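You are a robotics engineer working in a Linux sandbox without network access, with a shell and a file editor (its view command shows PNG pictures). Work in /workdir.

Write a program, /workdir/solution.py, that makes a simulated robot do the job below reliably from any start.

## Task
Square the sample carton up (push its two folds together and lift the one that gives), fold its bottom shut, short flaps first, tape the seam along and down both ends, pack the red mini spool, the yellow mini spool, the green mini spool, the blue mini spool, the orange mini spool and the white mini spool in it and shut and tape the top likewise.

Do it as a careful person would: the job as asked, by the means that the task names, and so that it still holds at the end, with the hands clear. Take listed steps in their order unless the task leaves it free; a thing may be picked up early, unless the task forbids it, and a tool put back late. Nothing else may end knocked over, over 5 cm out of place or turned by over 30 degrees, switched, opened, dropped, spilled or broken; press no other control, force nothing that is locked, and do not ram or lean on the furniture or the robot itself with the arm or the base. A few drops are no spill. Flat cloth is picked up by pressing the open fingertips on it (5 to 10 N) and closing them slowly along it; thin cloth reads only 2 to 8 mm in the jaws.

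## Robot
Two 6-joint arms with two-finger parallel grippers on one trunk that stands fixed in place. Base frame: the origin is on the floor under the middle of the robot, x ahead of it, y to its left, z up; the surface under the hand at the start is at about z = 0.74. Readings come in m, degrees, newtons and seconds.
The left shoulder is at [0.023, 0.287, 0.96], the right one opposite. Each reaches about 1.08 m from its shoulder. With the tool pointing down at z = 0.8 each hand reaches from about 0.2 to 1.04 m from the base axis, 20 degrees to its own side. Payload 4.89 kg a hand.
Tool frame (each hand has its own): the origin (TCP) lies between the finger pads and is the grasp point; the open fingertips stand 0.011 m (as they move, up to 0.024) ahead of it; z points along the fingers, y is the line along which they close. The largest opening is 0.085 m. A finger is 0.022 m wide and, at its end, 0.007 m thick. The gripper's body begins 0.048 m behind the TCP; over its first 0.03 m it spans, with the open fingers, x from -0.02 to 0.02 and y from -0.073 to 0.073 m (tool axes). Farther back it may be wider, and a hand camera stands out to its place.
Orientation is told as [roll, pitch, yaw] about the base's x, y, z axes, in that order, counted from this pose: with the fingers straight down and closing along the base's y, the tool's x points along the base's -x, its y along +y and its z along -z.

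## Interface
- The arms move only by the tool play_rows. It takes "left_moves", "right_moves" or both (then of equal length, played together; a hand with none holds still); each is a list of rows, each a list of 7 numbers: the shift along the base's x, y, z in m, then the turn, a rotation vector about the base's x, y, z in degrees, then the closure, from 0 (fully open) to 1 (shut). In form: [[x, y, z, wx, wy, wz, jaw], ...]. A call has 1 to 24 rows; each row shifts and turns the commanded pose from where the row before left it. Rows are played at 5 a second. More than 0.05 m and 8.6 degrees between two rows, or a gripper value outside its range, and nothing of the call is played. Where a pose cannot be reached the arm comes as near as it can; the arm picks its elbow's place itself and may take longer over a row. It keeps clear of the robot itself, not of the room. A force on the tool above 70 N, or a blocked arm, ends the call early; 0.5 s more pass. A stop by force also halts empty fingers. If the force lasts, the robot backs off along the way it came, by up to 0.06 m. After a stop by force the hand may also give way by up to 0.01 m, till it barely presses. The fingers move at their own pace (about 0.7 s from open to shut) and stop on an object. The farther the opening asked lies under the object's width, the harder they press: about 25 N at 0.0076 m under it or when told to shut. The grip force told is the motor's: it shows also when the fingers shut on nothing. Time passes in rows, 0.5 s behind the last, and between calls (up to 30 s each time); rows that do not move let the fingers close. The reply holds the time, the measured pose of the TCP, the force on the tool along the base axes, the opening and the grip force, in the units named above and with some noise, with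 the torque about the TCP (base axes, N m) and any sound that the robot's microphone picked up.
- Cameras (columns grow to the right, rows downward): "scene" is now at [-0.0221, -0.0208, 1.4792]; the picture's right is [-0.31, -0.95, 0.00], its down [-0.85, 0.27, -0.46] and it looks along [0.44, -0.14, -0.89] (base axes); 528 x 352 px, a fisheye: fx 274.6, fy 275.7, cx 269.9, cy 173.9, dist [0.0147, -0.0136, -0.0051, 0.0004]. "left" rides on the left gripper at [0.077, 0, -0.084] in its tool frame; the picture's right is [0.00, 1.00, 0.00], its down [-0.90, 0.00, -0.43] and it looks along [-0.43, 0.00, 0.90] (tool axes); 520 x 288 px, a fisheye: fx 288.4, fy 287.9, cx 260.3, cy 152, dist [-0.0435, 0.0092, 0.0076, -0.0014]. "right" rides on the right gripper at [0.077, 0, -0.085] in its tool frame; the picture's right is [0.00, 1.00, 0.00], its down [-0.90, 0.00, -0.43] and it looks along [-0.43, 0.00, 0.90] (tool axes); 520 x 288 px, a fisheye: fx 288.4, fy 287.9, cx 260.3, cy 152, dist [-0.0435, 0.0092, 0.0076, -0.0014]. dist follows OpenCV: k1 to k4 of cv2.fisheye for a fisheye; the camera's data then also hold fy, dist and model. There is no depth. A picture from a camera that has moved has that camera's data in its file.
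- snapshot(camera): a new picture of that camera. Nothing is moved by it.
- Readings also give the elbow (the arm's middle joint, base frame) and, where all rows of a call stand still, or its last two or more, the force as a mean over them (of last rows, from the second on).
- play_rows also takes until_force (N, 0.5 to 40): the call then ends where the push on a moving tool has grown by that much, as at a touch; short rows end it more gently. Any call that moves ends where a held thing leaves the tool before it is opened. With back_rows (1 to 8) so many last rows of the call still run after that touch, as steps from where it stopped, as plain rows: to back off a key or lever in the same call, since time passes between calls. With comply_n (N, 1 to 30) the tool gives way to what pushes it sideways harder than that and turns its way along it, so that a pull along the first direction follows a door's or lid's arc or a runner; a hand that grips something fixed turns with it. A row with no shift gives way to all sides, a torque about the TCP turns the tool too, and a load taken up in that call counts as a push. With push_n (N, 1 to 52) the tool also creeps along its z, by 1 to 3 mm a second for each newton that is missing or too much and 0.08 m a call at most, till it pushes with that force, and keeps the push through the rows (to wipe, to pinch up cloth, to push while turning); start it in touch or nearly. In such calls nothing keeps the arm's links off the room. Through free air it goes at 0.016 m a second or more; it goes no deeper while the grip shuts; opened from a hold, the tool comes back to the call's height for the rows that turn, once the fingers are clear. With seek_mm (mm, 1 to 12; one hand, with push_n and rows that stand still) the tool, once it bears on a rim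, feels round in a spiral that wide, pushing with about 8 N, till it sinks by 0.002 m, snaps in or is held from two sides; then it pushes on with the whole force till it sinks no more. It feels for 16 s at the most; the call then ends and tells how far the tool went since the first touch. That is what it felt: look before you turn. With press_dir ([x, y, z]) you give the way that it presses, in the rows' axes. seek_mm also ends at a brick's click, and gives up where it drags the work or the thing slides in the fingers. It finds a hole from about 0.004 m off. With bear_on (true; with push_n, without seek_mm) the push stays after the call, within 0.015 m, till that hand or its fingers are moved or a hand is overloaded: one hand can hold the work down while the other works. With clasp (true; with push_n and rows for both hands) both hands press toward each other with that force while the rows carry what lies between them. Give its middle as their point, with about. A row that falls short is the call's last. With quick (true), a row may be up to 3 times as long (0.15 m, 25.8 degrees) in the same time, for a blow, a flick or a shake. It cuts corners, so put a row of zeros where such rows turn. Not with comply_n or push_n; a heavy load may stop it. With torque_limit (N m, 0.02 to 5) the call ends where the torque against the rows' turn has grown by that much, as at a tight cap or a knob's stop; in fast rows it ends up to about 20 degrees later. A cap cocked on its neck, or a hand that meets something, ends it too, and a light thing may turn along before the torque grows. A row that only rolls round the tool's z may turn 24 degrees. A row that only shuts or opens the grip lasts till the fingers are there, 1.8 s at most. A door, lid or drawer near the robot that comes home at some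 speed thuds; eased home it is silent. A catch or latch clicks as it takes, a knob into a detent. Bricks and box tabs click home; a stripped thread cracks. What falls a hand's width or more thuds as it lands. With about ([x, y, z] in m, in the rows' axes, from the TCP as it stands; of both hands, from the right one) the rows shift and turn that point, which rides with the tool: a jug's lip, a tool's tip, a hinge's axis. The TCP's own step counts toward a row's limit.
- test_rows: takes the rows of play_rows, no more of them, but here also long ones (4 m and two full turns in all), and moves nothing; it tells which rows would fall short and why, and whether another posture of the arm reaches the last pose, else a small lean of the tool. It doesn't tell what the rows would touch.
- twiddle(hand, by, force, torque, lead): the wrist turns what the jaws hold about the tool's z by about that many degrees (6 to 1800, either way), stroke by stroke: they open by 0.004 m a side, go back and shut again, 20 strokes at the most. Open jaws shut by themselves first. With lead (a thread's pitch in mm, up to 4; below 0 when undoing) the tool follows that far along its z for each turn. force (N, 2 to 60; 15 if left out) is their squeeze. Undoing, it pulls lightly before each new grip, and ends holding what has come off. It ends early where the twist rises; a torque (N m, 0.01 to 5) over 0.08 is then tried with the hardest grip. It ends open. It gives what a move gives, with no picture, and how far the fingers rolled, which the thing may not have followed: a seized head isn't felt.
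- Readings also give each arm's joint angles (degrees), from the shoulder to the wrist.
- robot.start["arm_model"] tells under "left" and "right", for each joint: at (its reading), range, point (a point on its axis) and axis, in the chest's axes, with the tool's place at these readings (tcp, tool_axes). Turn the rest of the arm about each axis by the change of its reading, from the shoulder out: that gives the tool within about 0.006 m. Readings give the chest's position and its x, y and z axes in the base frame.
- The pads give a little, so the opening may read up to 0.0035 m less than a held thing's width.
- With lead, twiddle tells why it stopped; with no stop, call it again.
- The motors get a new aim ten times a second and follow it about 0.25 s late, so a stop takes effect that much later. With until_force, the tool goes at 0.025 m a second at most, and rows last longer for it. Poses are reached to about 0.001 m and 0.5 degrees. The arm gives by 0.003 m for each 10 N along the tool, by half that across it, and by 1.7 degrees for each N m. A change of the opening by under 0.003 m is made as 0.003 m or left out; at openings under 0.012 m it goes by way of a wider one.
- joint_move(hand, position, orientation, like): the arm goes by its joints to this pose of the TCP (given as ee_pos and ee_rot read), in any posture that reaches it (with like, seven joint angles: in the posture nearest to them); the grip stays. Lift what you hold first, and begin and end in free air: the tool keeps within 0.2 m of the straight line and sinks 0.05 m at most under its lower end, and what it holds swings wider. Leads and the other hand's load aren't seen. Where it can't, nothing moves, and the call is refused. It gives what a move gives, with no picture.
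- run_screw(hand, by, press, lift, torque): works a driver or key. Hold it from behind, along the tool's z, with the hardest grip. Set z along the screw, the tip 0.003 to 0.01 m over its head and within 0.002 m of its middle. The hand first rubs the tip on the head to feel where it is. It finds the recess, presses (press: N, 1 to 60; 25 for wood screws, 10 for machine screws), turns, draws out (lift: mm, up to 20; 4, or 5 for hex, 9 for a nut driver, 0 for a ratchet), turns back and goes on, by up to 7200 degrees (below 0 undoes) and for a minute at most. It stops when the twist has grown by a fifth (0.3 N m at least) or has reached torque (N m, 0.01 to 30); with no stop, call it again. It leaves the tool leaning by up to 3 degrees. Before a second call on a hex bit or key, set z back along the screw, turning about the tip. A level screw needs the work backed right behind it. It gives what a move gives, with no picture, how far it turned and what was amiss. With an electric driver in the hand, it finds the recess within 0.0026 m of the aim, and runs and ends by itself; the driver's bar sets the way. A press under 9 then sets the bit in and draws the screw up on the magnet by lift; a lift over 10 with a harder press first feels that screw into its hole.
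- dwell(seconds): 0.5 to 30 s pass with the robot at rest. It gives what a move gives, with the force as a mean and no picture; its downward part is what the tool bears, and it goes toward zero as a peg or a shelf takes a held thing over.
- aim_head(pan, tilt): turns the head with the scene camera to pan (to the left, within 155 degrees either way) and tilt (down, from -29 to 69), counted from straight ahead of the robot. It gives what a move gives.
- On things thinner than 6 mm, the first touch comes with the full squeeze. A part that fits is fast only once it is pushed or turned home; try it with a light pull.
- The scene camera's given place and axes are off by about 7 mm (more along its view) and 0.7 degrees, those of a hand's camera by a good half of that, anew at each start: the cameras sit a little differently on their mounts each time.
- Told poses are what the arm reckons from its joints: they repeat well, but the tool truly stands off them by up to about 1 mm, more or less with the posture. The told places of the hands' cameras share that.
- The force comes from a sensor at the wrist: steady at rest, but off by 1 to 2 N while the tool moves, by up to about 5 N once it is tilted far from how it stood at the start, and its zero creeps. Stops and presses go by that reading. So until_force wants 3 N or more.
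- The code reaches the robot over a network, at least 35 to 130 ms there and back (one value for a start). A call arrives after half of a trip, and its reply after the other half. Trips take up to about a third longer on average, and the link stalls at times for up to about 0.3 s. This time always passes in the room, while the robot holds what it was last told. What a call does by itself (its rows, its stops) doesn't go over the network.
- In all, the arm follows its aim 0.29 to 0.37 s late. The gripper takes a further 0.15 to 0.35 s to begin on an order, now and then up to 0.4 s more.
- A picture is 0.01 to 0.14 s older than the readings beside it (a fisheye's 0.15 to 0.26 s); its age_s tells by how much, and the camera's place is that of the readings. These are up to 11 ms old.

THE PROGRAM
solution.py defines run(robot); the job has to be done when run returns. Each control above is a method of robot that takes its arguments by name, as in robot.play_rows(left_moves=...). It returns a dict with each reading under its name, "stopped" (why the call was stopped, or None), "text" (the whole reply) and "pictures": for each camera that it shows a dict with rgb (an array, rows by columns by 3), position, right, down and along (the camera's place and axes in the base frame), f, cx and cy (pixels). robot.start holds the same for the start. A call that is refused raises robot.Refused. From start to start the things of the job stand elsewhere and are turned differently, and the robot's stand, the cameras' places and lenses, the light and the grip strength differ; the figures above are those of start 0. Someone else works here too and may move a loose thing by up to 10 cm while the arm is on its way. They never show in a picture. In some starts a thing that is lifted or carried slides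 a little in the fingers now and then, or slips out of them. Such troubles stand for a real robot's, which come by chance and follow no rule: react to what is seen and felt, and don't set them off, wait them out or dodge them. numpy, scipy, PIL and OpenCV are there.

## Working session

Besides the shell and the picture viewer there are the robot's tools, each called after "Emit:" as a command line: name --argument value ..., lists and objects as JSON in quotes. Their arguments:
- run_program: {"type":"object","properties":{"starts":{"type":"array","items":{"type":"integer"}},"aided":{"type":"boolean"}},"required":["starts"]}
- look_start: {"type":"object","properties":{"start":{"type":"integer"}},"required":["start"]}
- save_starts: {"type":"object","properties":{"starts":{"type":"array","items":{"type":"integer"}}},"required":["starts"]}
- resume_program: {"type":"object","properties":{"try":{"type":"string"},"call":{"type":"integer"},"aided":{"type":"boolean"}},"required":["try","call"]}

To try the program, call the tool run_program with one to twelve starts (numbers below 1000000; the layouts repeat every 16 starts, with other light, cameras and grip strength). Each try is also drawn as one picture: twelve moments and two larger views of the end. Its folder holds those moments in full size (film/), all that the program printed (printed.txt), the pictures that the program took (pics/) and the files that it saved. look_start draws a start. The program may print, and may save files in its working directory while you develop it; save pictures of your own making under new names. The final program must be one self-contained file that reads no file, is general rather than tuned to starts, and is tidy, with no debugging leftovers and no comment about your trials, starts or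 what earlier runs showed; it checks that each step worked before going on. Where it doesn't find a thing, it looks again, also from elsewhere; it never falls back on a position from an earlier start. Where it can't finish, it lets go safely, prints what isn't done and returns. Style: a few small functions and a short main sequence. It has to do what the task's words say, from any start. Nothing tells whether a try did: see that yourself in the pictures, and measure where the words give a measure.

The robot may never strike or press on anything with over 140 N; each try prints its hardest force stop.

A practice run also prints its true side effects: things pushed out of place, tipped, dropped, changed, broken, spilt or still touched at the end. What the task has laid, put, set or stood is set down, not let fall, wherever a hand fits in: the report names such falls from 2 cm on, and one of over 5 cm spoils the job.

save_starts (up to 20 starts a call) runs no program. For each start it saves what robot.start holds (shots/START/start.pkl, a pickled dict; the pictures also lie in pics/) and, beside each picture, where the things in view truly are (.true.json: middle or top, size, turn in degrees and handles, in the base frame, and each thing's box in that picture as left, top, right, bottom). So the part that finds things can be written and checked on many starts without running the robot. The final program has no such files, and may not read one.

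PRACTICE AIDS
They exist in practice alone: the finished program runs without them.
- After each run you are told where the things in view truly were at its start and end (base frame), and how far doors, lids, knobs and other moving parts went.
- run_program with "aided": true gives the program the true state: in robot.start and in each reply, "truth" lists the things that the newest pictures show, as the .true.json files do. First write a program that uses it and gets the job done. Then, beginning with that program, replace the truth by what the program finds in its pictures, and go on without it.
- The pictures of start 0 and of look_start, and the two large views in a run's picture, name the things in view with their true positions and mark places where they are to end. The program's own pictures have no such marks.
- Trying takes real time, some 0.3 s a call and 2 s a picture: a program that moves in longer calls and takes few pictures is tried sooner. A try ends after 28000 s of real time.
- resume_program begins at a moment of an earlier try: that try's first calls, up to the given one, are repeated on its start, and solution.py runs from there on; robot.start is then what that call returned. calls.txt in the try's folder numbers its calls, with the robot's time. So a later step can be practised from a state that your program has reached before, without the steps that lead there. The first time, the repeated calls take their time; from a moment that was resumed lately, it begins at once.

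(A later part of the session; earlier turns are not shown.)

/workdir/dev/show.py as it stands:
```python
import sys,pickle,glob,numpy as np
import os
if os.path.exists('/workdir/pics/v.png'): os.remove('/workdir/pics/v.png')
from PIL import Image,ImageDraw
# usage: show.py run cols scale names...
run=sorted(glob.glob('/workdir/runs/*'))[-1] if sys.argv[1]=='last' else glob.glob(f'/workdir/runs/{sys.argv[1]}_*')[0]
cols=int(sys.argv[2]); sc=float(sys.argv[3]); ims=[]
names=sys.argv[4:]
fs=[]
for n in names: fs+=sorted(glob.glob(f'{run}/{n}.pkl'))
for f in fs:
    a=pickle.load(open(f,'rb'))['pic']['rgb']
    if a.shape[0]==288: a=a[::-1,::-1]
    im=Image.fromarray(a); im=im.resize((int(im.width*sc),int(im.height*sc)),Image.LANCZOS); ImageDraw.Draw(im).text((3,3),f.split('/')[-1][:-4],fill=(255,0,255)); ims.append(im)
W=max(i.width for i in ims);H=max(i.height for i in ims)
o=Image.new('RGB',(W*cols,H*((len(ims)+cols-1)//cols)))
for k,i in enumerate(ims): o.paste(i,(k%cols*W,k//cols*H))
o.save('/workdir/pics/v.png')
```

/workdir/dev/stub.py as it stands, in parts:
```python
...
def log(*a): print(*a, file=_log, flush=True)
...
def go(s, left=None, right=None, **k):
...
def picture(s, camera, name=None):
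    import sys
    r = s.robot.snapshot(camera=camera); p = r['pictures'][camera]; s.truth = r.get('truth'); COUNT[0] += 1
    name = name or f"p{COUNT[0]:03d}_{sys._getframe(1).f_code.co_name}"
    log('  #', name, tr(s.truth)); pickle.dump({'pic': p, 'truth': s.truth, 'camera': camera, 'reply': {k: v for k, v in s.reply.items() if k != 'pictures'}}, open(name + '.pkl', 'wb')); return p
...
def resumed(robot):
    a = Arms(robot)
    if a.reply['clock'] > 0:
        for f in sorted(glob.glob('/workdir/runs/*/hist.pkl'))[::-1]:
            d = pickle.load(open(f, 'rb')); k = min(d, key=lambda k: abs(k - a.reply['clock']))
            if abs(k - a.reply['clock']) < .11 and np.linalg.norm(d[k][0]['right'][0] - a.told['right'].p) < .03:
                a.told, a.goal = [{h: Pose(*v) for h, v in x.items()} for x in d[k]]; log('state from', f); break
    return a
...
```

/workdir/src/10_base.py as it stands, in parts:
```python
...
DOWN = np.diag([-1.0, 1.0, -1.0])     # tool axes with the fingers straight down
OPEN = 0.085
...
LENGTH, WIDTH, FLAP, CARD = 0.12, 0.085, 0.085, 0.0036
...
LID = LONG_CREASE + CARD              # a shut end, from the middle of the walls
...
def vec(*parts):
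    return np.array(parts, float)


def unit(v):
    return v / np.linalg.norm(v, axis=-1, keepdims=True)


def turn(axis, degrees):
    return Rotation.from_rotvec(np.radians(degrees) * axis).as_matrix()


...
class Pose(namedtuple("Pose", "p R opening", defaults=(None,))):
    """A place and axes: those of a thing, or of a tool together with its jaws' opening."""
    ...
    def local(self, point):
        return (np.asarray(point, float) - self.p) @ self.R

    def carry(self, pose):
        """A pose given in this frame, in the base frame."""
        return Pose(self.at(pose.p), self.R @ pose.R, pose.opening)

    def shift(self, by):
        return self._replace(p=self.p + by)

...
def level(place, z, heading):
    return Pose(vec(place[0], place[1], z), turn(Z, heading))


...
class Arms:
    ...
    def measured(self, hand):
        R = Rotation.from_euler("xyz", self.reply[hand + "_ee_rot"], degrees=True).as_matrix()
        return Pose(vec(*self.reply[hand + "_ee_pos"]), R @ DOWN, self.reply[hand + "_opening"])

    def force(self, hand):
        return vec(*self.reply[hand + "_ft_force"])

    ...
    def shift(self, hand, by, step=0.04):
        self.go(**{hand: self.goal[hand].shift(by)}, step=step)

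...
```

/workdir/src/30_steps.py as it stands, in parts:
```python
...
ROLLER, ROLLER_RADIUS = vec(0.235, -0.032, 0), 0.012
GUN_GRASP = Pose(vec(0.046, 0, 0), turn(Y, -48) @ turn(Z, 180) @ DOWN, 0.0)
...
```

Emit:
resume_program --try "runs/031_start8" --call 80 --aided true

```text
start 8: the program ran to its end; ended at 221 s after 11 calls; force stops 0; side effects: carton gun is still touched; picture: runs/032_start8/film.png
truly, at the start (base frame, m): sample carton middle [0.725, -0.215, 0.742], turned -90.0 degrees; mini spool middle [0.602, 0.102, 0.759], turned 5.0 degrees; sample carton inside top [0.68, -0.215, 0.828], turned -90.0 degrees; mini spool middle [0.677, 0.169, 0.759], turned 82.0 degrees; mini spool middle [0.834, 0.042, 0.759], turned -109.0 degrees; mini spool middle [0.819, 0.137, 0.759], turned 52.0 degrees; mini spool middle [0.919, -0.021, 0.759], turned -143.0 degrees; mini spool middle [0.903, 0.124, 0.759], turned -7.0 degrees; sample carton left bottom flap middle [0.635, -0.18, 0.749], turned to 0.0 degrees (shut 90.0, open 0.0); sample carton front bottom flap middle [0.631, -0.215, 0.742], turned to 0.0 degrees (shut 90.0, open 0.0); sample carton left wall middle [0.725, -0.18, 0.749], turned to 2.0 degrees (shut 90.0, open 0.0); sample carton back bottom flap middle [0.631, -0.385, 0.752], turned to 0.0 degrees (shut 90.0, open 0.0); sample carton back wall middle [0.725, -0.385, 0.752], turned to 178.0 degrees (shut 90.0, open 0.0); sample carton left top flap middle [0.815, -0.18, 0.749], turned to 0.0 degrees (shut 90.0, open 0.0); sample carton front top flap middle [0.819, -0.215, 0.742], turned to 0.0 degrees (shut 90.0, open 0.0); sample carton back top flap middle [0.819, -0.385, 0.752], turned to 0.0 degrees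 (shut 90.0, open 0.0)
truly, at the end (base frame, m): sample carton middle [0.656, -0.313, 0.876], turned -34.0 degrees; sample carton inside top [0.704, -0.241, 0.921], turned -34.0 degrees; mini spool middle [0.677, 0.169, 0.759], turned 82.0 degrees; mini spool middle [0.834, 0.042, 0.759], turned -109.0 degrees; mini spool middle [0.819, 0.137, 0.759], turned 52.0 degrees; mini spool middle [0.919, -0.021, 0.759], turned -143.0 degrees; mini spool middle [0.903, 0.124, 0.759], turned -7.0 degrees; red tape gun middle [0.742, -0.636, 0.95], turned 5.0 degrees; sample carton left bottom flap middle [0.637, -0.194, 0.923], turned to 90.0 degrees (shut 90.0, open 0.0); sample carton left wall middle [0.6, -0.172, 0.876], turned to 92.1 degrees (shut 90.0, open 0.0); sample carton back bottom flap middle [0.723, -0.201, 0.927], turned to 90.3 degrees (shut 90.0, open 0.0); sample carton front bottom flap middle [0.68, -0.277, 0.927], turned to 90.3 degrees (shut 90.0, open 0.0); sample carton left top flap middle [0.6, -0.172, 0.787], turned to 0.0 degrees (shut 90.0, open 0.0); sample carton back wall middle [0.747, -0.165, 0.876], turned to 87.9 degrees (shut 90.0, open 0.0); sample carton right bottom flap middle [0.766, -0.284, 0.923], turned to 90.0 degrees (shut 90.0, open 0.0); sample carton front top flap middle [0.656, -0.314, 0.783], turned to -0.9 degrees (shut 90.0, open 0.0)
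truly, parts that move: sample carton left bottom flap turns from 90 (shut) to 0 (open) degrees: 0 at the start, 0 to 90 on the way, 90 at the end; sample carton front bottom flap turns from 90 (shut) to 0 (open) degrees: 0 at the start, 0 to 90.3 on the way, 90.3 at the end; sample carton left wall turns from 90 (shut) to 0 (open) degrees: 2 at the start, 2 to 92.1 on the way, 92.1 at the end; sample carton back bottom flap turns from 90 (shut) to 0 (open) degrees: 0 at the start, 0 to 90.3 on the way, 90.3 at the end; sample carton back wall turns from 90 (shut) to 0 (open) degrees: 178 at the start, 87.8 to 178 on the way, 87.9 at the end; sample carton left top flap turns from 90 (shut) to 0 (open) degrees: 0 at the start, 0 to 0 on the way, 0 at the end; sample carton front top flap turns from 90 (shut) to 0 (open) degrees: 0 at the start, -0.9 to 0 on the way, -0.9 at the end; sample carton back top flap turns from 90 (shut) to 0 (open) degrees: 0 at the start, 0 to 0 on the way, 0 at the end
```

```bash
cd /workdir && dev/lg; python3 dev/show.py last 2 1.5 'p00*'
```

```text
state from /workdir/runs/031_start8/hist.pkl
202.6 run.tr r[692 -658 950] e[0 1 0] F[0 -2 -6] o22 
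  # p001_run lw=92 ton[0.656, -0.313, 0.876] y-34 t90 gun[0.742, -0.636, 0.951] y5 t3 Kbf=90 lbf=90 rbf=90 fbf=90
  # p002_run lw=92 ton[0.656, -0.313, 0.876] y-34 t90 gun[0.742, -0.636, 0.951] y5 t3 Kbf=90 lbf=90 rbf=90 fbf=90
208.5 run.tr l[667 -217 1092] e[1 -1 0] F[0 -1 -2] o85 
  # p003_run lw=92 ton[0.656, -0.313, 0.876] y-34 t90 gun[0.742, -0.636, 0.95] y5 t3 Kbf=90 lbf=90 rbf=90 fbf=90
220.9 run.tr l[573 -145 985] e[1 1 -1] F[-1 -2 -3] o85 
  # p004_run lw=92 ton[0.656, -0.313, 0.876] y-34 t90 gun[0.742, -0.636, 0.95] y5 t3 Kbf=90 lbf=90 rbf=90 fbf=90
```

View /workdir/pics/v.png

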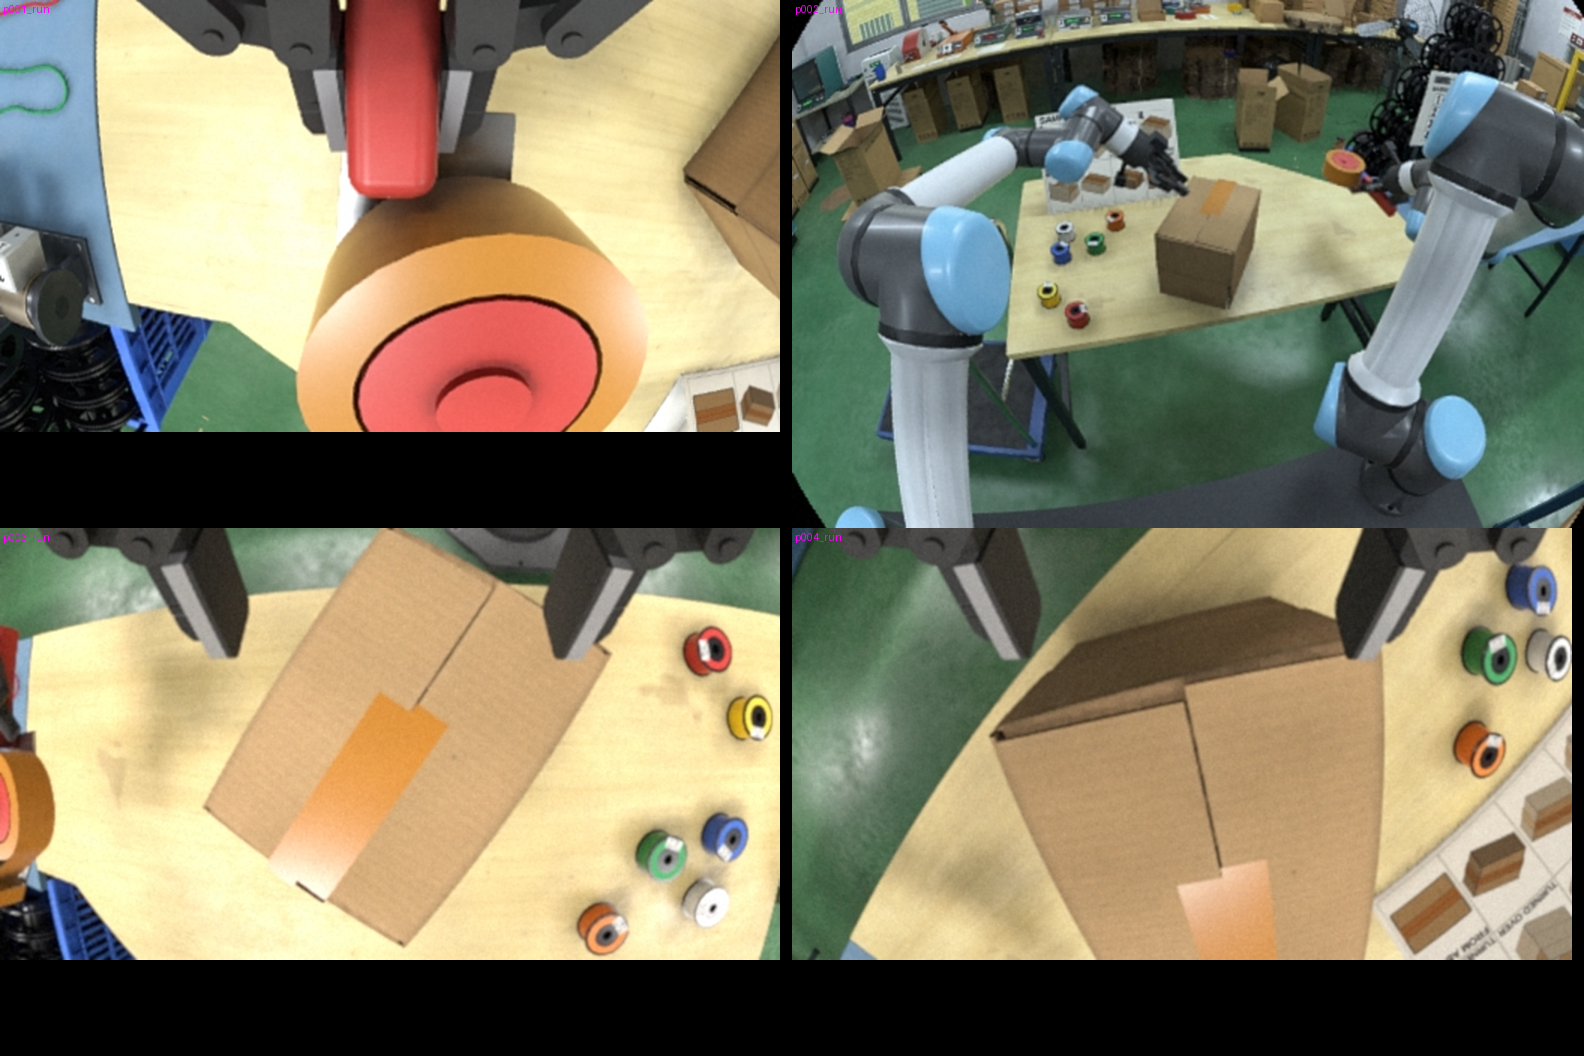

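```bash
cd /workdir
cat >> dev/stub.py <<'E'
def look_from(hand, eye, target, up):
    al = unit(vec(*target) - vec(*eye)); r = unit(np.cross(al, up)); d = np.cross(al, r)
    C = np.column_stack([Y, unit(vec(-.9, 0, -.43)), unit(vec(-.43, 0, .9))])
    R = np.column_stack([r, d, al]) @ C.T
    return Pose(vec(*eye) - R @ vec(.077, 0, -.084), R, OPEN)
E
cat > dev/t3.py <<'E'
def run(robot):
    a = resumed(robot)
    box = level((.6975,-.2395), .876, 56)
    def roller(along, up, slope):
        R = turn(X, slope) @ np.column_stack([-Y, Z, -X])
        return box.carry(Pose(vec(0, along, up) - R @ ROLLER, R).carry(GUN_GRASP))
    end, top = LENGTH + CARD + ROLLER_RADIUS, LID + ROLLER_RADIUS
    for u in np.arange(-.05,.12,.01):
        s=np.interp(u,[-.07,.03,.1156],[82,68,45])
        a.go(right=roller(u, top-.006, s), step=.008); log('   ',round(u,3),round(s),a.reply['right_moment'],a.force('left'))
        if 'snap' in a.sounds: break
    log(a.reply['text'])
E
dev/build t3; grep -h -i "heard\|^r " runs/026*/log.txt | cut -c1-170 | tail -22
```

```text
r 219.8 [0.6653 0.0057 1.0693] e [0.3 0.9 1. ] [ 0.3  0.1 -0.1] F [-2.1, -0.2, -6.8] M [0.1, -0.45, 0.17] op 0.0221 
r 223.3 [0.6651 0.0289 1.0233] e [0.1 0.3 1.2] [ 0.3 -0.1 -0. ] F [-2.3, 0.4, -6.9] M [0.06, -0.43, 0.15] op 0.0221 
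r 224.9 [0.6658 0.0336 1.0264] e [0. 0. 0.] [0. 0. 0.] F [-2.5, 0.1, -7.0] M [0.07, -0.47, 0.19] op 0.0221 ['right hand out of reach, approached as far as the arm can: ro
r 229.0 [ 0.665  -0.0205  1.0535] e [ 0.   0.2 -0.9] [0.  0.2 0.1] F [-1.5, 0.0, -7.1] M [0.06, -0.45, 0.11] op 0.0221 
r 233.3 [ 0.6651 -0.0853  1.0533] e [ 0.1 -0.4 -1.8] [-0.  -0.2  0.1] F [-0.7, -0.2, -6.7] M [0.16, -0.34, 0.17] op 0.0221 ['heard: snap']
r 235.5 [ 0.6643 -0.0836  1.0388] e [-0.7  1.3  3.7] [-0.4 -0.7  0.3] F [-0.5, 3.7, 4.1] M [-0.13, -0.45, 0.31] op 0.0221 
```

Emit:
resume_program --try "runs/031_start8" --call 68 --aided true

```text
start 8: the program ran to its end; ended at 187 s after 17 calls; force stops 0; side effects: sample carton back bottom is still touched; carton gun is still touched; picture: runs/033_start8/film.png
truly, at the start (base frame, m): sample carton middle [0.725, -0.215, 0.742], turned -90.0 degrees; mini spool middle [0.602, 0.102, 0.759], turned 5.0 degrees; sample carton inside top [0.68, -0.215, 0.828], turned -90.0 degrees; mini spool middle [0.677, 0.169, 0.759], turned 82.0 degrees; mini spool middle [0.834, 0.042, 0.759], turned -109.0 degrees; mini spool middle [0.819, 0.137, 0.759], turned 52.0 degrees; mini spool middle [0.919, -0.021, 0.759], turned -143.0 degrees; mini spool middle [0.903, 0.124, 0.759], turned -7.0 degrees; sample carton left bottom flap middle [0.635, -0.18, 0.749], turned to 0.0 degrees (shut 90.0, open 0.0); sample carton front bottom flap middle [0.631, -0.215, 0.742], turned to 0.0 degrees (shut 90.0, open 0.0); sample carton left wall middle [0.725, -0.18, 0.749], turned to 2.0 degrees (shut 90.0, open 0.0); sample carton back bottom flap middle [0.631, -0.385, 0.752], turned to 0.0 degrees (shut 90.0, open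 0.0); sample carton back wall middle [0.725, -0.385, 0.752], turned to 178.0 degrees (shut 90.0, open 0.0); sample carton left top flap middle [0.815, -0.18, 0.749], turned to 0.0 degrees (shut 90.0, open 0.0); sample carton front top flap middle [0.819, -0.215, 0.742], turned to 0.0 degrees (shut 90.0, open 0.0); sample carton back top flap middle [0.819, -0.385, 0.752], turned to 0.0 degrees (shut 90.0, open 0.0)
truly, at the end (base frame, m): sample carton middle [0.652, -0.312, 0.876], turned -34.0 degrees; mini spool middle [0.602, 0.102, 0.759], turned 5.0 degrees; sample carton inside top [0.701, -0.24, 0.921], turned -34.0 degrees; mini spool middle [0.677, 0.169, 0.759], turned 82.0 degrees; mini spool middle [0.834, 0.042, 0.759], turned -109.0 degrees; mini spool middle [0.819, 0.137, 0.759], turned 52.0 degrees; mini spool middle [0.919, -0.021, 0.759], turned -143.0 degrees; mini spool middle [0.903, 0.124, 0.759], turned -7.0 degrees; sample carton back bottom flap middle [0.721, -0.201, 0.927], turned to 90.3 degrees (shut 90.0, open 0.0); red tape gun middle [0.553, -0.146, 1.076], turned -40.0 degrees; sample carton back wall middle [0.745, -0.165, 0.876], turned to 88.1 degrees (shut 90.0, open 0.0); sample carton left bottom flap middle [0.634, -0.193, 0.923], turned to 90.0 degrees (shut 90.0, open 0.0); sample carton front bottom flap middle [0.676, -0.276, 0.927], turned to 90.3 degrees (shut 90.0, open 0.0); sample carton left wall middle [0.598, -0.17, 0.876], turned to 91.9 degrees (shut 90.0, open 0.0); sample carton right wall middle [0.799, -0.307, 0.876], turned to 91.9 degrees (shut 90.0, open 0.0); sample carton left top flap middle [0.598, -0.17, 0.786], turned to 0.0 degrees (shut 90.0, open 0.0)
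truly, parts that move: sample carton left bottom flap turns from 90 (shut) to 0 (open) degrees: 0 at the start, 0 to 90 on the way, 90 at the end; sample carton front bottom flap turns from 90 (shut) to 0 (open) degrees: 0 at the start, 0 to 90.3 on the way, 90.3 at the end; sample carton left wall turns from 90 (shut) to 0 (open) degrees: 2 at the start, 2 to 92.1 on the way, 91.9 at the end; sample carton back bottom flap turns from 90 (shut) to 0 (open) degrees: 0 at the start, 0 to 90.3 on the way, 90.3 at the end; sample carton back wall turns from 90 (shut) to 0 (open) degrees: 178 at the start, 87.9 to 178 on the way, 88.1 at the end; sample carton left top flap turns from 90 (shut) to 0 (open) degrees: 0 at the start, 0 to 0 on the way, 0 at the end; sample carton front top flap turns from 90 (shut) to 0 (open) degrees: 0 at the start, 0 to 0 on the way, 0 at the end; sample carton back top flap turns from 90 (shut) to 0 (open) degrees: 0 at the start, 0 to 0 on the way, 0 at the end
```

```bash
cd /workdir && dev/lg 1 300
```

```text
state from /workdir/runs/031_start8/hist.pkl
165.8 run. r[735 -265 1133] e[-1 0 5] F[2 -3 6] o22  rip
    -0.05 79 [0.39, -0.24, 0.34] [-2.2 -1.6 24.1]
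167.1 run. r[723 -258 1133] e[0 -1 5] F[2 -3 6] o22  rip
    -0.04 78 [0.34, -0.23, 0.38] [-2.8 -1.4 23.8]
168.3 run. r[711 -249 1133] e[0 0 5] F[2 -4 6] o22 
    -0.03 76 [0.32, -0.29, 0.37] [-2.7 -1.7 23.5]
169.5 run. r[698 -241 1132] e[-1 0 5] F[2 -3 5] o22  rip
    -0.02 75 [0.37, -0.31, 0.39] [-2.6 -1.4 24.3]
170.7 run. r[687 -233 1132] e[0 0 5] F[2 -3 3] o22 
    -0.01 74 [0.35, -0.3, 0.4] [-2.8 -1.4 23.9]
171.9 run. r[674 -225 1131] e[-1 0 5] F[2 -3 5] o22  rip
    0.0 72 [0.23, -0.41, 0.39] [-2.7 -1.4 23.5]
173.1 run. r[662 -217 1130] e[-1 -1 5] F[2 -3 4] o22 
    0.01 71 [0.17, -0.39, 0.36] [-3.  -1.2 24. ]
174.5 run. r[650 -208 1129] e[-1 0 5] F[2 -3 4] o22 
    0.02 69 [0.16, -0.4, 0.36] [-2.7 -1.3 23.9]
175.7 run. r[638 -200 1128] e[-1 0 5] F[2 -3 4] o22 
    0.03 68 [0.16, -0.43, 0.38] [-2.9 -1.  24.3]
177.1 run. r[622 -189 1126] e[-1 0 5] F[2 -3 3] o22  rip
    0.04 65 [0.14, -0.52, 0.39] [-2.8 -1.1 24. ]
178.6 run. r[607 -180 1123] e[-1 -1 4] F[2 -3 4] o22 
    0.05 63 [0.04, -0.6, 0.4] [-3.  -1.2 23.9]
180.1 run. r[592 -168 1120] e[-1 0 4] F[1 -3 1] o22 
    0.06 60 [0.1, -0.51, 0.37] [-3.  -0.9 24.2]
181.5 run. r[576 -158 1116] e[-1 0 4] F[1 -3 2] o22 
    0.07 57 [-0.08, -0.53, 0.32] [-2.7 -0.9 24. ]
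182.9 run. r[561 -148 1112] e[-1 0 3] F[1 -3 1] o22 
    0.08 55 [-0.03, -0.63, 0.35] [-2.7 -0.7 24.2]
184.3 run. r[546 -139 1108] e[-1 -1 3] F[2 -3 1] o22 
    0.09 52 [-0.05, -0.71, 0.42] [-2.7 -1.1 23.9]
185.7 run. r[531 -128 1103] e[-1 0 3] F[0 -3 0] o22 
    0.1 49 [-0.07, -0.67, 0.36] [-2.8 -0.4 24. ]
187.2 run. r[517 -118 1098] e[-1 0 3] F[1 -3 1] o22 
    0.11 47 [-0.13, -0.76, 0.38] [-2.8 -1.2 23.9]
clock: 187.2
left_ee_pos: [0.7244, -0.1689, 0.9508]
left_ee_rot: [0.7, -45.8, -99.6]
left_ft_force: [-2.8, -1.2, 23.9]
left_moment: [-0.14, 0.23, 0.1]
left_opening: 0.0417
left_finger_force: 2.9
left_joint angles: [21.6, 50.9, 0.0, 58.7, 122.5, 45.7, -72.5]
left_elbow: [0.364, 0.2917, 1.228]
right_ee_pos: [0.5167, -0.1184, 1.0985]
right_ee_rot: [-53.0, -28.3, 88.3]
right_ft_force: [0.8, -3.1, 1.2]
right_moment: [-0.13, -0.76, 0.38]
right_opening: 0.0221
right_finger_force: 20.9
right_joint angles: [20.0, -4.5, 0.0, 132.6, 186.1, 91.7, -54.9]
right_elbow: [0.026, -0.4249, 1.384]
left joints allow a turn about the tool's z of: [100.0, -240.0]
right joints allow a turn about the tool's z of: [230.0, -120.0]
chest position: [-0.0005, 0.0001, 0.9601]
chest axes: [[1.0, 0.0, 0.0007], [0.0, 1.0, -0.0002], [-0.0007, 0.0002, 1.0]]
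head pan, tilt: [-13.9, 45.0]
```

```bash
cd /workdir && cat > dev/t3.py <<'E'
def run(robot):
    a = resumed(robot)
    box = level((.6975,-.2395), .876, 56)
    def roller(along, up, slope):
        R = turn(X, slope) @ np.column_stack([-Y, Z, -X])
        return box.carry(Pose(vec(0, along, up) - R @ ROLLER, R).carry(GUN_GRASP))
    end, top = LENGTH + CARD + ROLLER_RADIUS, LID + ROLLER_RADIUS
    def w():
        r=robot.dwell(seconds=1.5); return vec(*r['right_ft_force']),vec(*r['right_moment'])
    f,m=w(); p=a.measured('right').p
    a.go(right=roller(.11, top+.004, 47)); f0,m0=w()
    F=(f-f0)@box.R; M=(m-m0)@box.R; q=box.local(p)+np.cross(F,M)/(F@F); log('F',F,'contact',q+F*(LID-q[2])/F[2])
    a.shift('left',Z*.05); a.picture('left')
    for u in np.arange(.12,.22,.01):
        a.go(right=roller(u, top+.004, 47), step=.008); log('   ',round(u,3))
        if 'snap' in a.sounds: break
    a.picture('left'); a.picture('scene')
E
dev/build t3; tail -1 runs/033*/calls.txt
```

```text
85 187.2 s play_rows
```

Emit:
resume_program --try "runs/033_start8" --call 85 --aided true

```text
start 8: the program ran to its end; ended at 200 s after 11 calls; force stops 0; side effects: carton gun is still touched; picture: runs/034_start8/film.png
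truly, at the start (base frame, m): sample carton middle [0.725, -0.215, 0.742], turned -90.0 degrees; mini spool middle [0.602, 0.102, 0.759], turned 5.0 degrees; sample carton inside top [0.68, -0.215, 0.828], turned -90.0 degrees; mini spool middle [0.677, 0.169, 0.759], turned 82.0 degrees; mini spool middle [0.834, 0.042, 0.759], turned -109.0 degrees; mini spool middle [0.819, 0.137, 0.759], turned 52.0 degrees; mini spool middle [0.919, -0.021, 0.759], turned -143.0 degrees; mini spool middle [0.903, 0.124, 0.759], turned -7.0 degrees; sample carton left bottom flap middle [0.635, -0.18, 0.749], turned to 0.0 degrees (shut 90.0, open 0.0); sample carton front bottom flap middle [0.631, -0.215, 0.742], turned to 0.0 degrees (shut 90.0, open 0.0); sample carton left wall middle [0.725, -0.18, 0.749], turned to 2.0 degrees (shut 90.0, open 0.0); sample carton back bottom flap middle [0.631, -0.385, 0.752], turned to 0.0 degrees (shut 90.0, open 0.0); sample carton back wall middle [0.725, -0.385, 0.752], turned to 178.0 degrees (shut 90.0, open 0.0); sample carton left top flap middle [0.815, -0.18, 0.749], turned to 0.0 degrees (shut 90.0, open 0.0); sample carton front top flap middle [0.819, -0.215, 0.742], turned to 0.0 degrees (shut 90.0, open 0.0); sample carton back top flap middle [0.819, -0.385, 0.752], turned to 0.0 degrees (shut 90.0, open 0.0)
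truly, at the end (base frame, m): sample carton middle [0.652, -0.311, 0.876], turned -34.0 degrees; mini spool middle [0.602, 0.102, 0.759], turned 5.0 degrees; sample carton inside top [0.701, -0.24, 0.921], turned -34.0 degrees; mini spool middle [0.677, 0.169, 0.759], turned 82.0 degrees; mini spool middle [0.834, 0.042, 0.759], turned -109.0 degrees; mini spool middle [0.819, 0.137, 0.759], turned 52.0 degrees; mini spool middle [0.919, -0.021, 0.759], turned -143.0 degrees; mini spool middle [0.903, 0.124, 0.759], turned -7.0 degrees; sample carton back bottom flap middle [0.721, -0.2, 0.927], turned to 90.3 degrees (shut 90.0, open 0.0); red tape gun middle [0.53, -0.129, 1.083], turned -40.0 degrees; sample carton back wall middle [0.745, -0.165, 0.876], turned to 88.1 degrees (shut 90.0, open 0.0); sample carton left bottom flap middle [0.635, -0.192, 0.923], turned to 90.0 degrees (shut 90.0, open 0.0); sample carton front bottom flap middle [0.676, -0.276, 0.927], turned to 90.3 degrees (shut 90.0, open 0.0); sample carton left wall middle [0.598, -0.169, 0.876], turned to 91.9 degrees (shut 90.0, open 0.0); sample carton right wall middle [0.799, -0.307, 0.876], turned to 91.9 degrees (shut 90.0, open 0.0); sample carton back top flap middle [0.744, -0.166, 0.783], turned to 2.1 degrees (shut 90.0, open 0.0)
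truly, parts that move: sample carton left bottom flap turns from 90 (shut) to 0 (open) degrees: 0 at the start, 0 to 90 on the way, 90 at the end; sample carton front bottom flap turns from 90 (shut) to 0 (open) degrees: 0 at the start, 0 to 90.3 on the way, 90.3 at the end; sample carton left wall turns from 90 (shut) to 0 (open) degrees: 2 at the start, 2 to 91.9 on the way, 91.9 at the end; sample carton back bottom flap turns from 90 (shut) to 0 (open) degrees: 0 at the start, 0 to 90.3 on the way, 90.3 at the end; sample carton back wall turns from 90 (shut) to 0 (open) degrees: 178 at the start, 88.1 to 178 on the way, 88.1 at the end; sample carton left top flap turns from 90 (shut) to 0 (open) degrees: 0 at the start, 0 to 0 on the way, 0 at the end; sample carton front top flap turns from 90 (shut) to 0 (open) degrees: 0 at the start, 0 to 0 on the way, 0 at the end; sample carton back top flap turns from 90 (shut) to 0 (open) degrees: 0 at the start, 0 to 2.1 on the way, 2.1 at the end
```

```bash
cd /workdir && dev/lg 1 120; python3 dev/show.py last 3 1.1 'p00*'
```

```text
state from /workdir/runs/033_start8/hist.pkl
190.3 run. r[518 -119 1106] e[-1 0 0] F[0 -2 -6] o22 
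F [ 0.1177 -1.2475  7.4   ] contact [-0.0098  0.1272  0.0546]
195.6 run.sh l[725 -169 987] e[0 0 0] F[-1 -1 -2] o40 
  # p001_run lw=92 ton[0.652, -0.311, 0.876] y-34 t90 gun[0.554, -0.146, 1.084] y-40 t87 Kbf=90 lbf=90 rbf=90 fbf=90
196.9 run. r[511 -114 1107] e[0 0 1] F[0 -2 -6] o22 
    0.12
198.1 run. r[502 -108 1107] e[-1 0 0] F[1 -2 -6] o22 
    0.13
199.3 run. r[494 -102 1107] e[0 0 0] F[0 -2 -6] o22  snap
    0.14
  # p002_run lw=92 ton[0.652, -0.311, 0.876] y-34 t90 gun[0.53, -0.13, 1.083] y-40 t87 Kbf=90 lbf=90 rbf=90 fbf=90
  # p003_run lw=92 ton[0.652, -0.311, 0.876] y-34 t90 gun[0.53, -0.129, 1.083] y-40 t87 Kbf=90 lbf=90 rbf=90 fbf=90
```

View /workdir/pics/v.png

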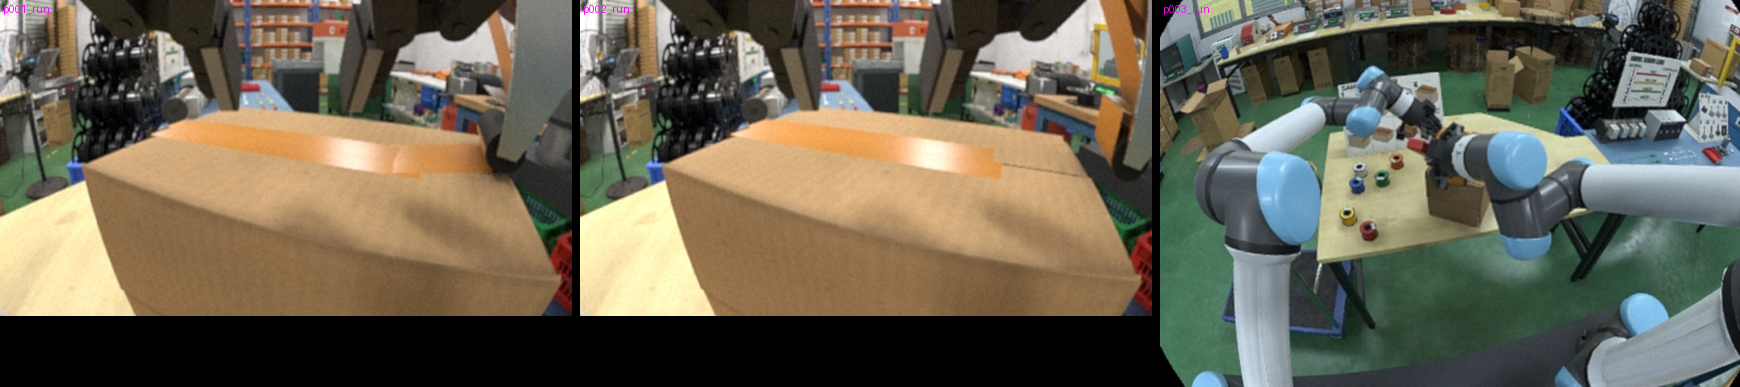

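```bash
cd /workdir
cat > dev/t3.py <<'E'
def run(robot):
    a = resumed(robot)
    box = level((.6975,-.2395), .876, 56)
    def roller(along, up, slope):
        R = turn(X, slope) @ np.column_stack([-Y, Z, -X])
        return box.carry(Pose(vec(0, along, up) - R @ ROLLER, R).carry(GUN_GRASP))
    end, top = LENGTH + CARD + ROLLER_RADIUS, LID + ROLLER_RADIUS
    a.shift('left',Z*.05)
    for d in (.008,.010,.012,.014,.016):
        a.go(right=roller(.11, top-d, 47))
    a.picture('left')
    a.go(right=roller(.12, top-d, 47),step=.004); a.picture('left')
    a.go(right=roller(.05, top-d, 47),step=.006); a.picture('left')
    a.go(right=roller(.12, top-d, 47),step=.006); a.picture('left')
E
dev/build t3
```

```text
(no output)
```

Emit:
resume_program --try "runs/033_start8" --call 85 --aided true

```text
start 8: the program ran to its end; ended at 203 s after 14 calls; force stops 0; side effects: carton gun is still touched; picture: runs/035_start8/film.png
truly, at the start (base frame, m): sample carton middle [0.725, -0.215, 0.742], turned -90.0 degrees; mini spool middle [0.602, 0.102, 0.759], turned 5.0 degrees; sample carton inside top [0.68, -0.215, 0.828], turned -90.0 degrees; mini spool middle [0.677, 0.169, 0.759], turned 82.0 degrees; mini spool middle [0.834, 0.042, 0.759], turned -109.0 degrees; mini spool middle [0.819, 0.137, 0.759], turned 52.0 degrees; mini spool middle [0.919, -0.021, 0.759], turned -143.0 degrees; mini spool middle [0.903, 0.124, 0.759], turned -7.0 degrees; sample carton left bottom flap middle [0.635, -0.18, 0.749], turned to 0.0 degrees (shut 90.0, open 0.0); sample carton front bottom flap middle [0.631, -0.215, 0.742], turned to 0.0 degrees (shut 90.0, open 0.0); sample carton left wall middle [0.725, -0.18, 0.749], turned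 to 2.0 degrees (shut 90.0, open 0.0); sample carton back bottom flap middle [0.631, -0.385, 0.752], turned to 0.0 degrees (shut 90.0, open 0.0); sample carton back wall middle [0.725, -0.385, 0.752], turned to 178.0 degrees (shut 90.0, open 0.0); sample carton left top flap middle [0.815, -0.18, 0.749], turned to 0.0 degrees (shut 90.0, open 0.0); sample carton front top flap middle [0.819, -0.215, 0.742], turned to 0.0 degrees (shut 90.0, open 0.0); sample carton back top flap middle [0.819, -0.385, 0.752], turned to 0.0 degrees (shut 90.0, open 0.0)
truly, at the end (base frame, m): sample carton middle [0.65, -0.313, 0.876], turned -34.0 degrees; mini spool middle [0.602, 0.102, 0.759], turned 5.0 degrees; sample carton inside top [0.7, -0.242, 0.921], turned -34.0 degrees; mini spool middle [0.677, 0.169, 0.759], turned 82.0 degrees; mini spool middle [0.834, 0.042, 0.759], turned -109.0 degrees; mini spool middle [0.819, 0.137, 0.759], turned 52.0 degrees; mini spool middle [0.919, -0.021, 0.759], turned -143.0 degrees; mini spool middle [0.903, 0.124, 0.759], turned -7.0 degrees; sample carton back bottom flap middle [0.719, -0.202, 0.927], turned to 90.2 degrees (shut 90.0, open 0.0); red tape gun middle [0.548, -0.143, 1.072], turned -41.0 degrees; sample carton back wall middle [0.744, -0.167, 0.876], turned to 88.1 degrees (shut 90.0, open 0.0); sample carton left bottom flap middle [0.633, -0.194, 0.923], turned to 90.0 degrees (shut 90.0, open 0.0); sample carton front bottom flap middle [0.675, -0.278, 0.927], turned to 90.3 degrees (shut 90.0, open 0.0); sample carton left wall middle [0.597, -0.171, 0.876], turned to 91.9 degrees (shut 90.0, open 0.0); sample carton right wall middle [0.798, -0.309, 0.876], turned to 91.9 degrees (shut 90.0, open 0.0); sample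 carton back top flap middle [0.744, -0.167, 0.783], turned to 0.3 degrees (shut 90.0, open 0.0)
truly, parts that move: sample carton left bottom flap turns from 90 (shut) to 0 (open) degrees: 0 at the start, 0 to 90 on the way, 90 at the end; sample carton front bottom flap turns from 90 (shut) to 0 (open) degrees: 0 at the start, 0 to 90.3 on the way, 90.3 at the end; sample carton left wall turns from 90 (shut) to 0 (open) degrees: 2 at the start, 2 to 91.9 on the way, 91.9 at the end; sample carton back bottom flap turns from 90 (shut) to 0 (open) degrees: 0 at the start, 0 to 90.3 on the way, 90.2 at the end; sample carton back wall turns from 90 (shut) to 0 (open) degrees: 178 at the start, 88.1 to 178 on the way, 88.1 at the end; sample carton left top flap turns from 90 (shut) to 0 (open) degrees: 0 at the start, 0 to 0 on the way, 0 at the end; sample carton front top flap turns from 90 (shut) to 0 (open) degrees: 0 at the start, 0 to 0 on the way, 0 at the end; sample carton back top flap turns from 90 (shut) to 0 (open) degrees: 0 at the start, 0 to 2 on the way, 0.3 at the end
```

```bash
cd /workdir && dev/lg 1 120; python3 dev/show.py last 2 1.3 'p00*'
```

```text
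state from /workdir/runs/033_start8/hist.pkl
189.9 run.sh l[725 -168 986] e[0 0 0] F[-1 -1 -2] o40 
190.9 run. r[518 -119 1099] e[-1 0 4] F[-1 -2 4] o22 
191.9 run. r[518 -119 1098] e[-1 0 5] F[0 -2 5] o22 
192.9 run. r[518 -119 1097] e[-1 0 6] F[-1 -1 8] o22 
193.9 run. r[518 -119 1095] e[-1 0 7] F[-1 -1 8] o22 
194.9 run. r[518 -119 1094] e[-1 0 7] F[-1 -1 9] o23 
  # p001_run lw=92 ton[0.651, -0.313, 0.876] y-34 t90 gun[0.555, -0.147, 1.074] y-40 t85 Kbf=90 lbf=90 fbf=90
196.5 run. r[511 -114 1092] e[0 -1 5] F[2 -2 5] o24 
  # p002_run lw=92 ton[0.65, -0.313, 0.876] y-34 t90 gun[0.549, -0.143, 1.072] y-41 t83 Kbf=90 lbf=90 fbf=90
199.8 run. r[567 -153 1092] e[-2 -1 6] F[-2 -1 6] o24 
  # p003_run lw=92 ton[0.651, -0.313, 0.876] y-34 t90 gun[0.604, -0.182, 1.073] y-41 t83 Kbf=90 lbf=90 fbf=90
203.2 run. r[511 -114 1092] e[0 -1 5] F[1 -3 4] o24 
  # p004_run lw=92 ton[0.65, -0.313, 0.876] y-34 t90 gun[0.548, -0.143, 1.072] y-41 t83 Kbf=90 lbf=90 fbf=90
```

View /workdir/pics/v.png

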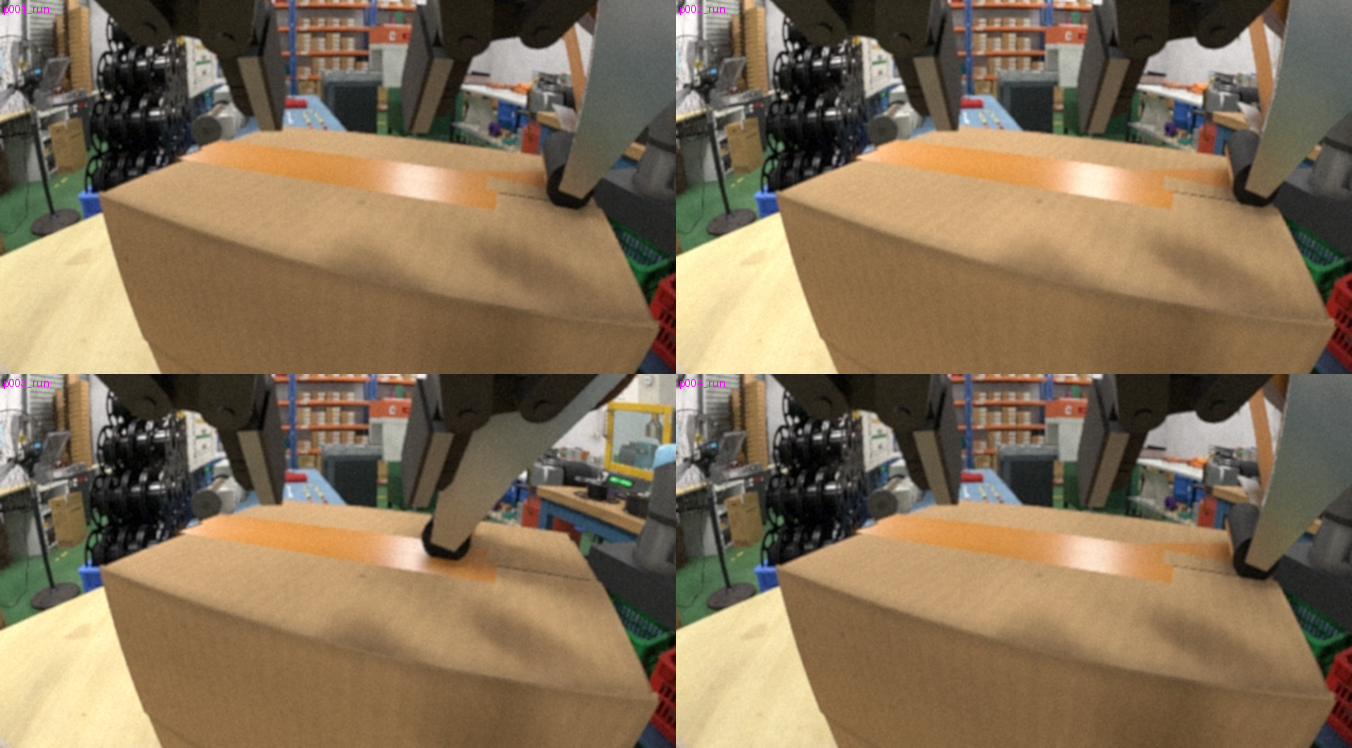

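```bash
cd /workdir
cat > dev/t3.py <<'E'
def run(robot):
    a = resumed(robot)
    box = level((.698,-.2385), .876, 55.5)
    grasp = Pose(vec(0.046, 0, 0), turn(Y, -44) @ turn(Z, 180) @ DOWN, 0.0)
    def roller(along, up, slope):
        R = turn(X, slope) @ np.column_stack([-Y, Z, -X])
        return box.carry(Pose(vec(0, along, up) - R @ ROLLER, R).carry(grasp))
    end, top = LENGTH + CARD + ROLLER_RADIUS, LID + ROLLER_RADIUS
    a.go(right=[a.goal['right'].shift(Z*.01), roller(.04, top+.004, 47)], step=.015); a.picture('right')
    for u in (.04,.06,.08,.1,.12):
        a.go(right=roller(u, top-.004, 47),step=.005)
    a.picture('right')
    for t in (30,60,90):
        a.go(right=roller(LENGTH+CARD+.009*np.sin(np.radians(t)), LID+.009*np.cos(np.radians(t)), 47-t/6),step=.005)
    for d in (.008,.02,.03,.04,.05,.06):
        a.go(right=roller(end-.004, LID-d, 32),step=.004)
    a.picture('right')
    for u in (.03,.06,.08,.1,.12):
        a.go(right=roller(end+u*.7, LID-d+u*.7, 32+u*250))
        if 'snap' in a.sounds: break
    a.shift('left',Z*.06)
    a.go(right=roller(end, top+.04, 70)); a.go(right=roller(-end, top+.04, 90)); a.picture('scene')
E
dev/build t3
```

```text
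(no output)
```

Emit:
resume_program --try "runs/033_start8" --call 85 --aided true

```text
start 8: the program ran to its end; ended at 223 s after 27 calls; force stops 0; side effects: carton gun is still touched; picture: runs/036_start8/film.png
truly, at the start (base frame, m): sample carton middle [0.725, -0.215, 0.742], turned -90.0 degrees; mini spool middle [0.602, 0.102, 0.759], turned 5.0 degrees; sample carton inside top [0.68, -0.215, 0.828], turned -90.0 degrees; mini spool middle [0.677, 0.169, 0.759], turned 82.0 degrees; mini spool middle [0.834, 0.042, 0.759], turned -109.0 degrees; mini spool middle [0.819, 0.137, 0.759], turned 52.0 degrees; mini spool middle [0.919, -0.021, 0.759], turned -143.0 degrees; mini spool middle [0.903, 0.124, 0.759], turned -7.0 degrees; sample carton left bottom flap middle [0.635, -0.18, 0.749], turned to 0.0 degrees (shut 90.0, open 0.0); sample carton front bottom flap middle [0.631, -0.215, 0.742], turned to 0.0 degrees (shut 90.0, open 0.0); sample carton left wall middle [0.725, -0.18, 0.749], turned to 2.0 degrees (shut 90.0, open 0.0); sample carton back bottom flap middle [0.631, -0.385, 0.752], turned to 0.0 degrees (shut 90.0, open 0.0); sample carton back wall middle [0.725, -0.385, 0.752], turned to 178.0 degrees (shut 90.0, open 0.0); sample carton left top flap middle [0.815, -0.18, 0.749], turned to 0.0 degrees (shut 90.0, open 0.0); sample carton front top flap middle [0.819, -0.215, 0.742], turned to 0.0 degrees (shut 90.0, open 0.0); sample carton back top flap middle [0.819, -0.385, 0.752], turned to 0.0 degrees (shut 90.0, open 0.0)
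truly, at the end (base frame, m): sample carton middle [0.652, -0.311, 0.876], turned -34.0 degrees; mini spool middle [0.602, 0.102, 0.759], turned 5.0 degrees; sample carton inside top [0.701, -0.24, 0.921], turned -34.0 degrees; mini spool middle [0.677, 0.169, 0.759], turned 82.0 degrees; mini spool middle [0.834, 0.042, 0.759], turned -109.0 degrees; mini spool middle [0.819, 0.137, 0.759], turned 52.0 degrees; mini spool middle [0.919, -0.021, 0.759], turned -143.0 degrees; mini spool middle [0.903, 0.124, 0.759], turned -7.0 degrees; red tape gun middle [0.85, -0.343, 1.124], turned 125.0 degrees; sample carton back bottom flap middle [0.721, -0.201, 0.927], turned to 90.3 degrees (shut 90.0, open 0.0); sample carton left bottom flap middle [0.635, -0.192, 0.923], turned to 90.0 degrees (shut 90.0, open 0.0); sample carton back wall middle [0.745, -0.165, 0.876], turned to 88.1 degrees (shut 90.0, open 0.0); sample carton front bottom flap middle [0.676, -0.276, 0.927], turned to 90.2 degrees (shut 90.0, open 0.0); sample carton right bottom flap middle [0.763, -0.284, 0.923], turned to 90.0 degrees (shut 90.0, open 0.0); sample carton left wall middle [0.598, -0.169, 0.876], turned to 91.9 degrees (shut 90.0, open 0.0); sample carton right wall middle [0.799, -0.307, 0.876], turned to 91.9 degrees (shut 90.0, open 0.0)
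truly, parts that move: sample carton left bottom flap turns from 90 (shut) to 0 (open) degrees: 0 at the start, 0 to 90 on the way, 90 at the end; sample carton front bottom flap turns from 90 (shut) to 0 (open) degrees: 0 at the start, 0 to 90.3 on the way, 90.2 at the end; sample carton left wall turns from 90 (shut) to 0 (open) degrees: 2 at the start, 2 to 91.9 on the way, 91.9 at the end; sample carton back bottom flap turns from 90 (shut) to 0 (open) degrees: 0 at the start, 0 to 90.3 on the way, 90.3 at the end; sample carton back wall turns from 90 (shut) to 0 (open) degrees: 178 at the start, 88.1 to 178 on the way, 88.1 at the end; sample carton left top flap turns from 90 (shut) to 0 (open) degrees: 0 at the start, 0 to 0 on the way, 0 at the end; sample carton front top flap turns from 90 (shut) to 0 (open) degrees: 0 at the start, 0 to 0 on the way, 0 at the end; sample carton back top flap turns from 90 (shut) to 0 (open) degrees: 0 at the start, 0 to 1.9 on the way, 1.9 at the end
```

```bash
cd /workdir && dev/lg 1 120; python3 dev/show.py last 2 1.3 'p00*'
```

```text
state from /workdir/runs/033_start8/hist.pkl
189.2 run. r[578 -156 1107] e[0 0 0] F[0 -2 -6] o22 
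  # p001_run lw=92 ton[0.652, -0.312, 0.876] y-34 t90 gun[0.615, -0.181, 1.083] y-35 t90 Kbf=90 lbf=90 fbf=90 Ktf=2
190.5 run. r[578 -156 1100] e[0 0 2] F[-1 -2 -1] o22 
192.1 run. r[561 -146 1100] e[0 -1 1] F[1 -3 -1] o22  rip
193.7 run. r[545 -134 1100] e[-1 -1 1] F[0 -3 -2] o22  rip
195.3 run. r[528 -123 1100] e[-1 0 2] F[1 -3 -2] o22  rip
196.9 run. r[512 -112 1100] e[0 -1 1] F[0 -3 -2] o22 
  # p002_run lw=92 ton[0.652, -0.312, 0.876] y-34 t90 gun[0.55, -0.137, 1.077] y-35 t90 Kbf=90 lbf=90 fbf=90 Ktf=2
198.9 run. r[494 -99 1089] e[0 0 0] F[0 -2 -6] o22 
200.7 run. r[481 -90 1075] e[0 -1 1] F[0 -2 -6] o22 
202.5 run. r[470 -83 1059] e[-1 0 1] F[-3 -1 -3] o22 
203.9 run. r[470 -82 1050] e[-2 1 0] F[-4 0 -6] o22  rip
205.5 run. r[470 -82 1038] e[-2 0 0] F[-4 0 -6] o22 
206.9 run. r[470 -82 1028] e[-2 1 0] F[-4 0 -6] o22 
208.3 run. r[470 -82 1018] e[-2 0 0] F[-4 0 -5] o22  rip
209.8 run. r[470 -82 1008] e[-2 0 0] F[-4 0 -6] o22 
211.2 run. r[470 -82 998] e[-1 1 0] F[-3 0 -6] o22 
  # p003_run lw=92 ton[0.652, -0.312, 0.876] y-34 t90 gun[0.511, -0.11, 0.986] y-35 t90 Kbf=90 lbf=90 fbf=90 Ktf=2
212.3 run. r[466 -79 1037] e[0 0 1] F[0 -2 -6] o22 
213.3 run. r[465 -78 1073] e[0 0 0] F[0 -2 -6] o22 
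214.4 run. r[465 -79 1095] e[0 0 0] F[0 -2 -6] o22 
215.4 run. r[466 -79 1117] e[0 0 1] F[0 -2 -6] o22  snap
218.5 run.sh l[725 -169 996] e[0 0 0] F[-1 -1 -1] o40 
220.2 run. r[557 -142 1171] e[-1 0 0] F[0 -2 -6] o22 
222.8 run. r[835 -334 1173] e[-1 0 1] F[2 -3 -5] o22 
  # p004_run lw=92 ton[0.652, -0.311, 0.876] y-34 t90 gun[0.85, -0.343, 1.124] y126 t90 Kbf=90 lbf=90 fbf=90 Ktf=2
```

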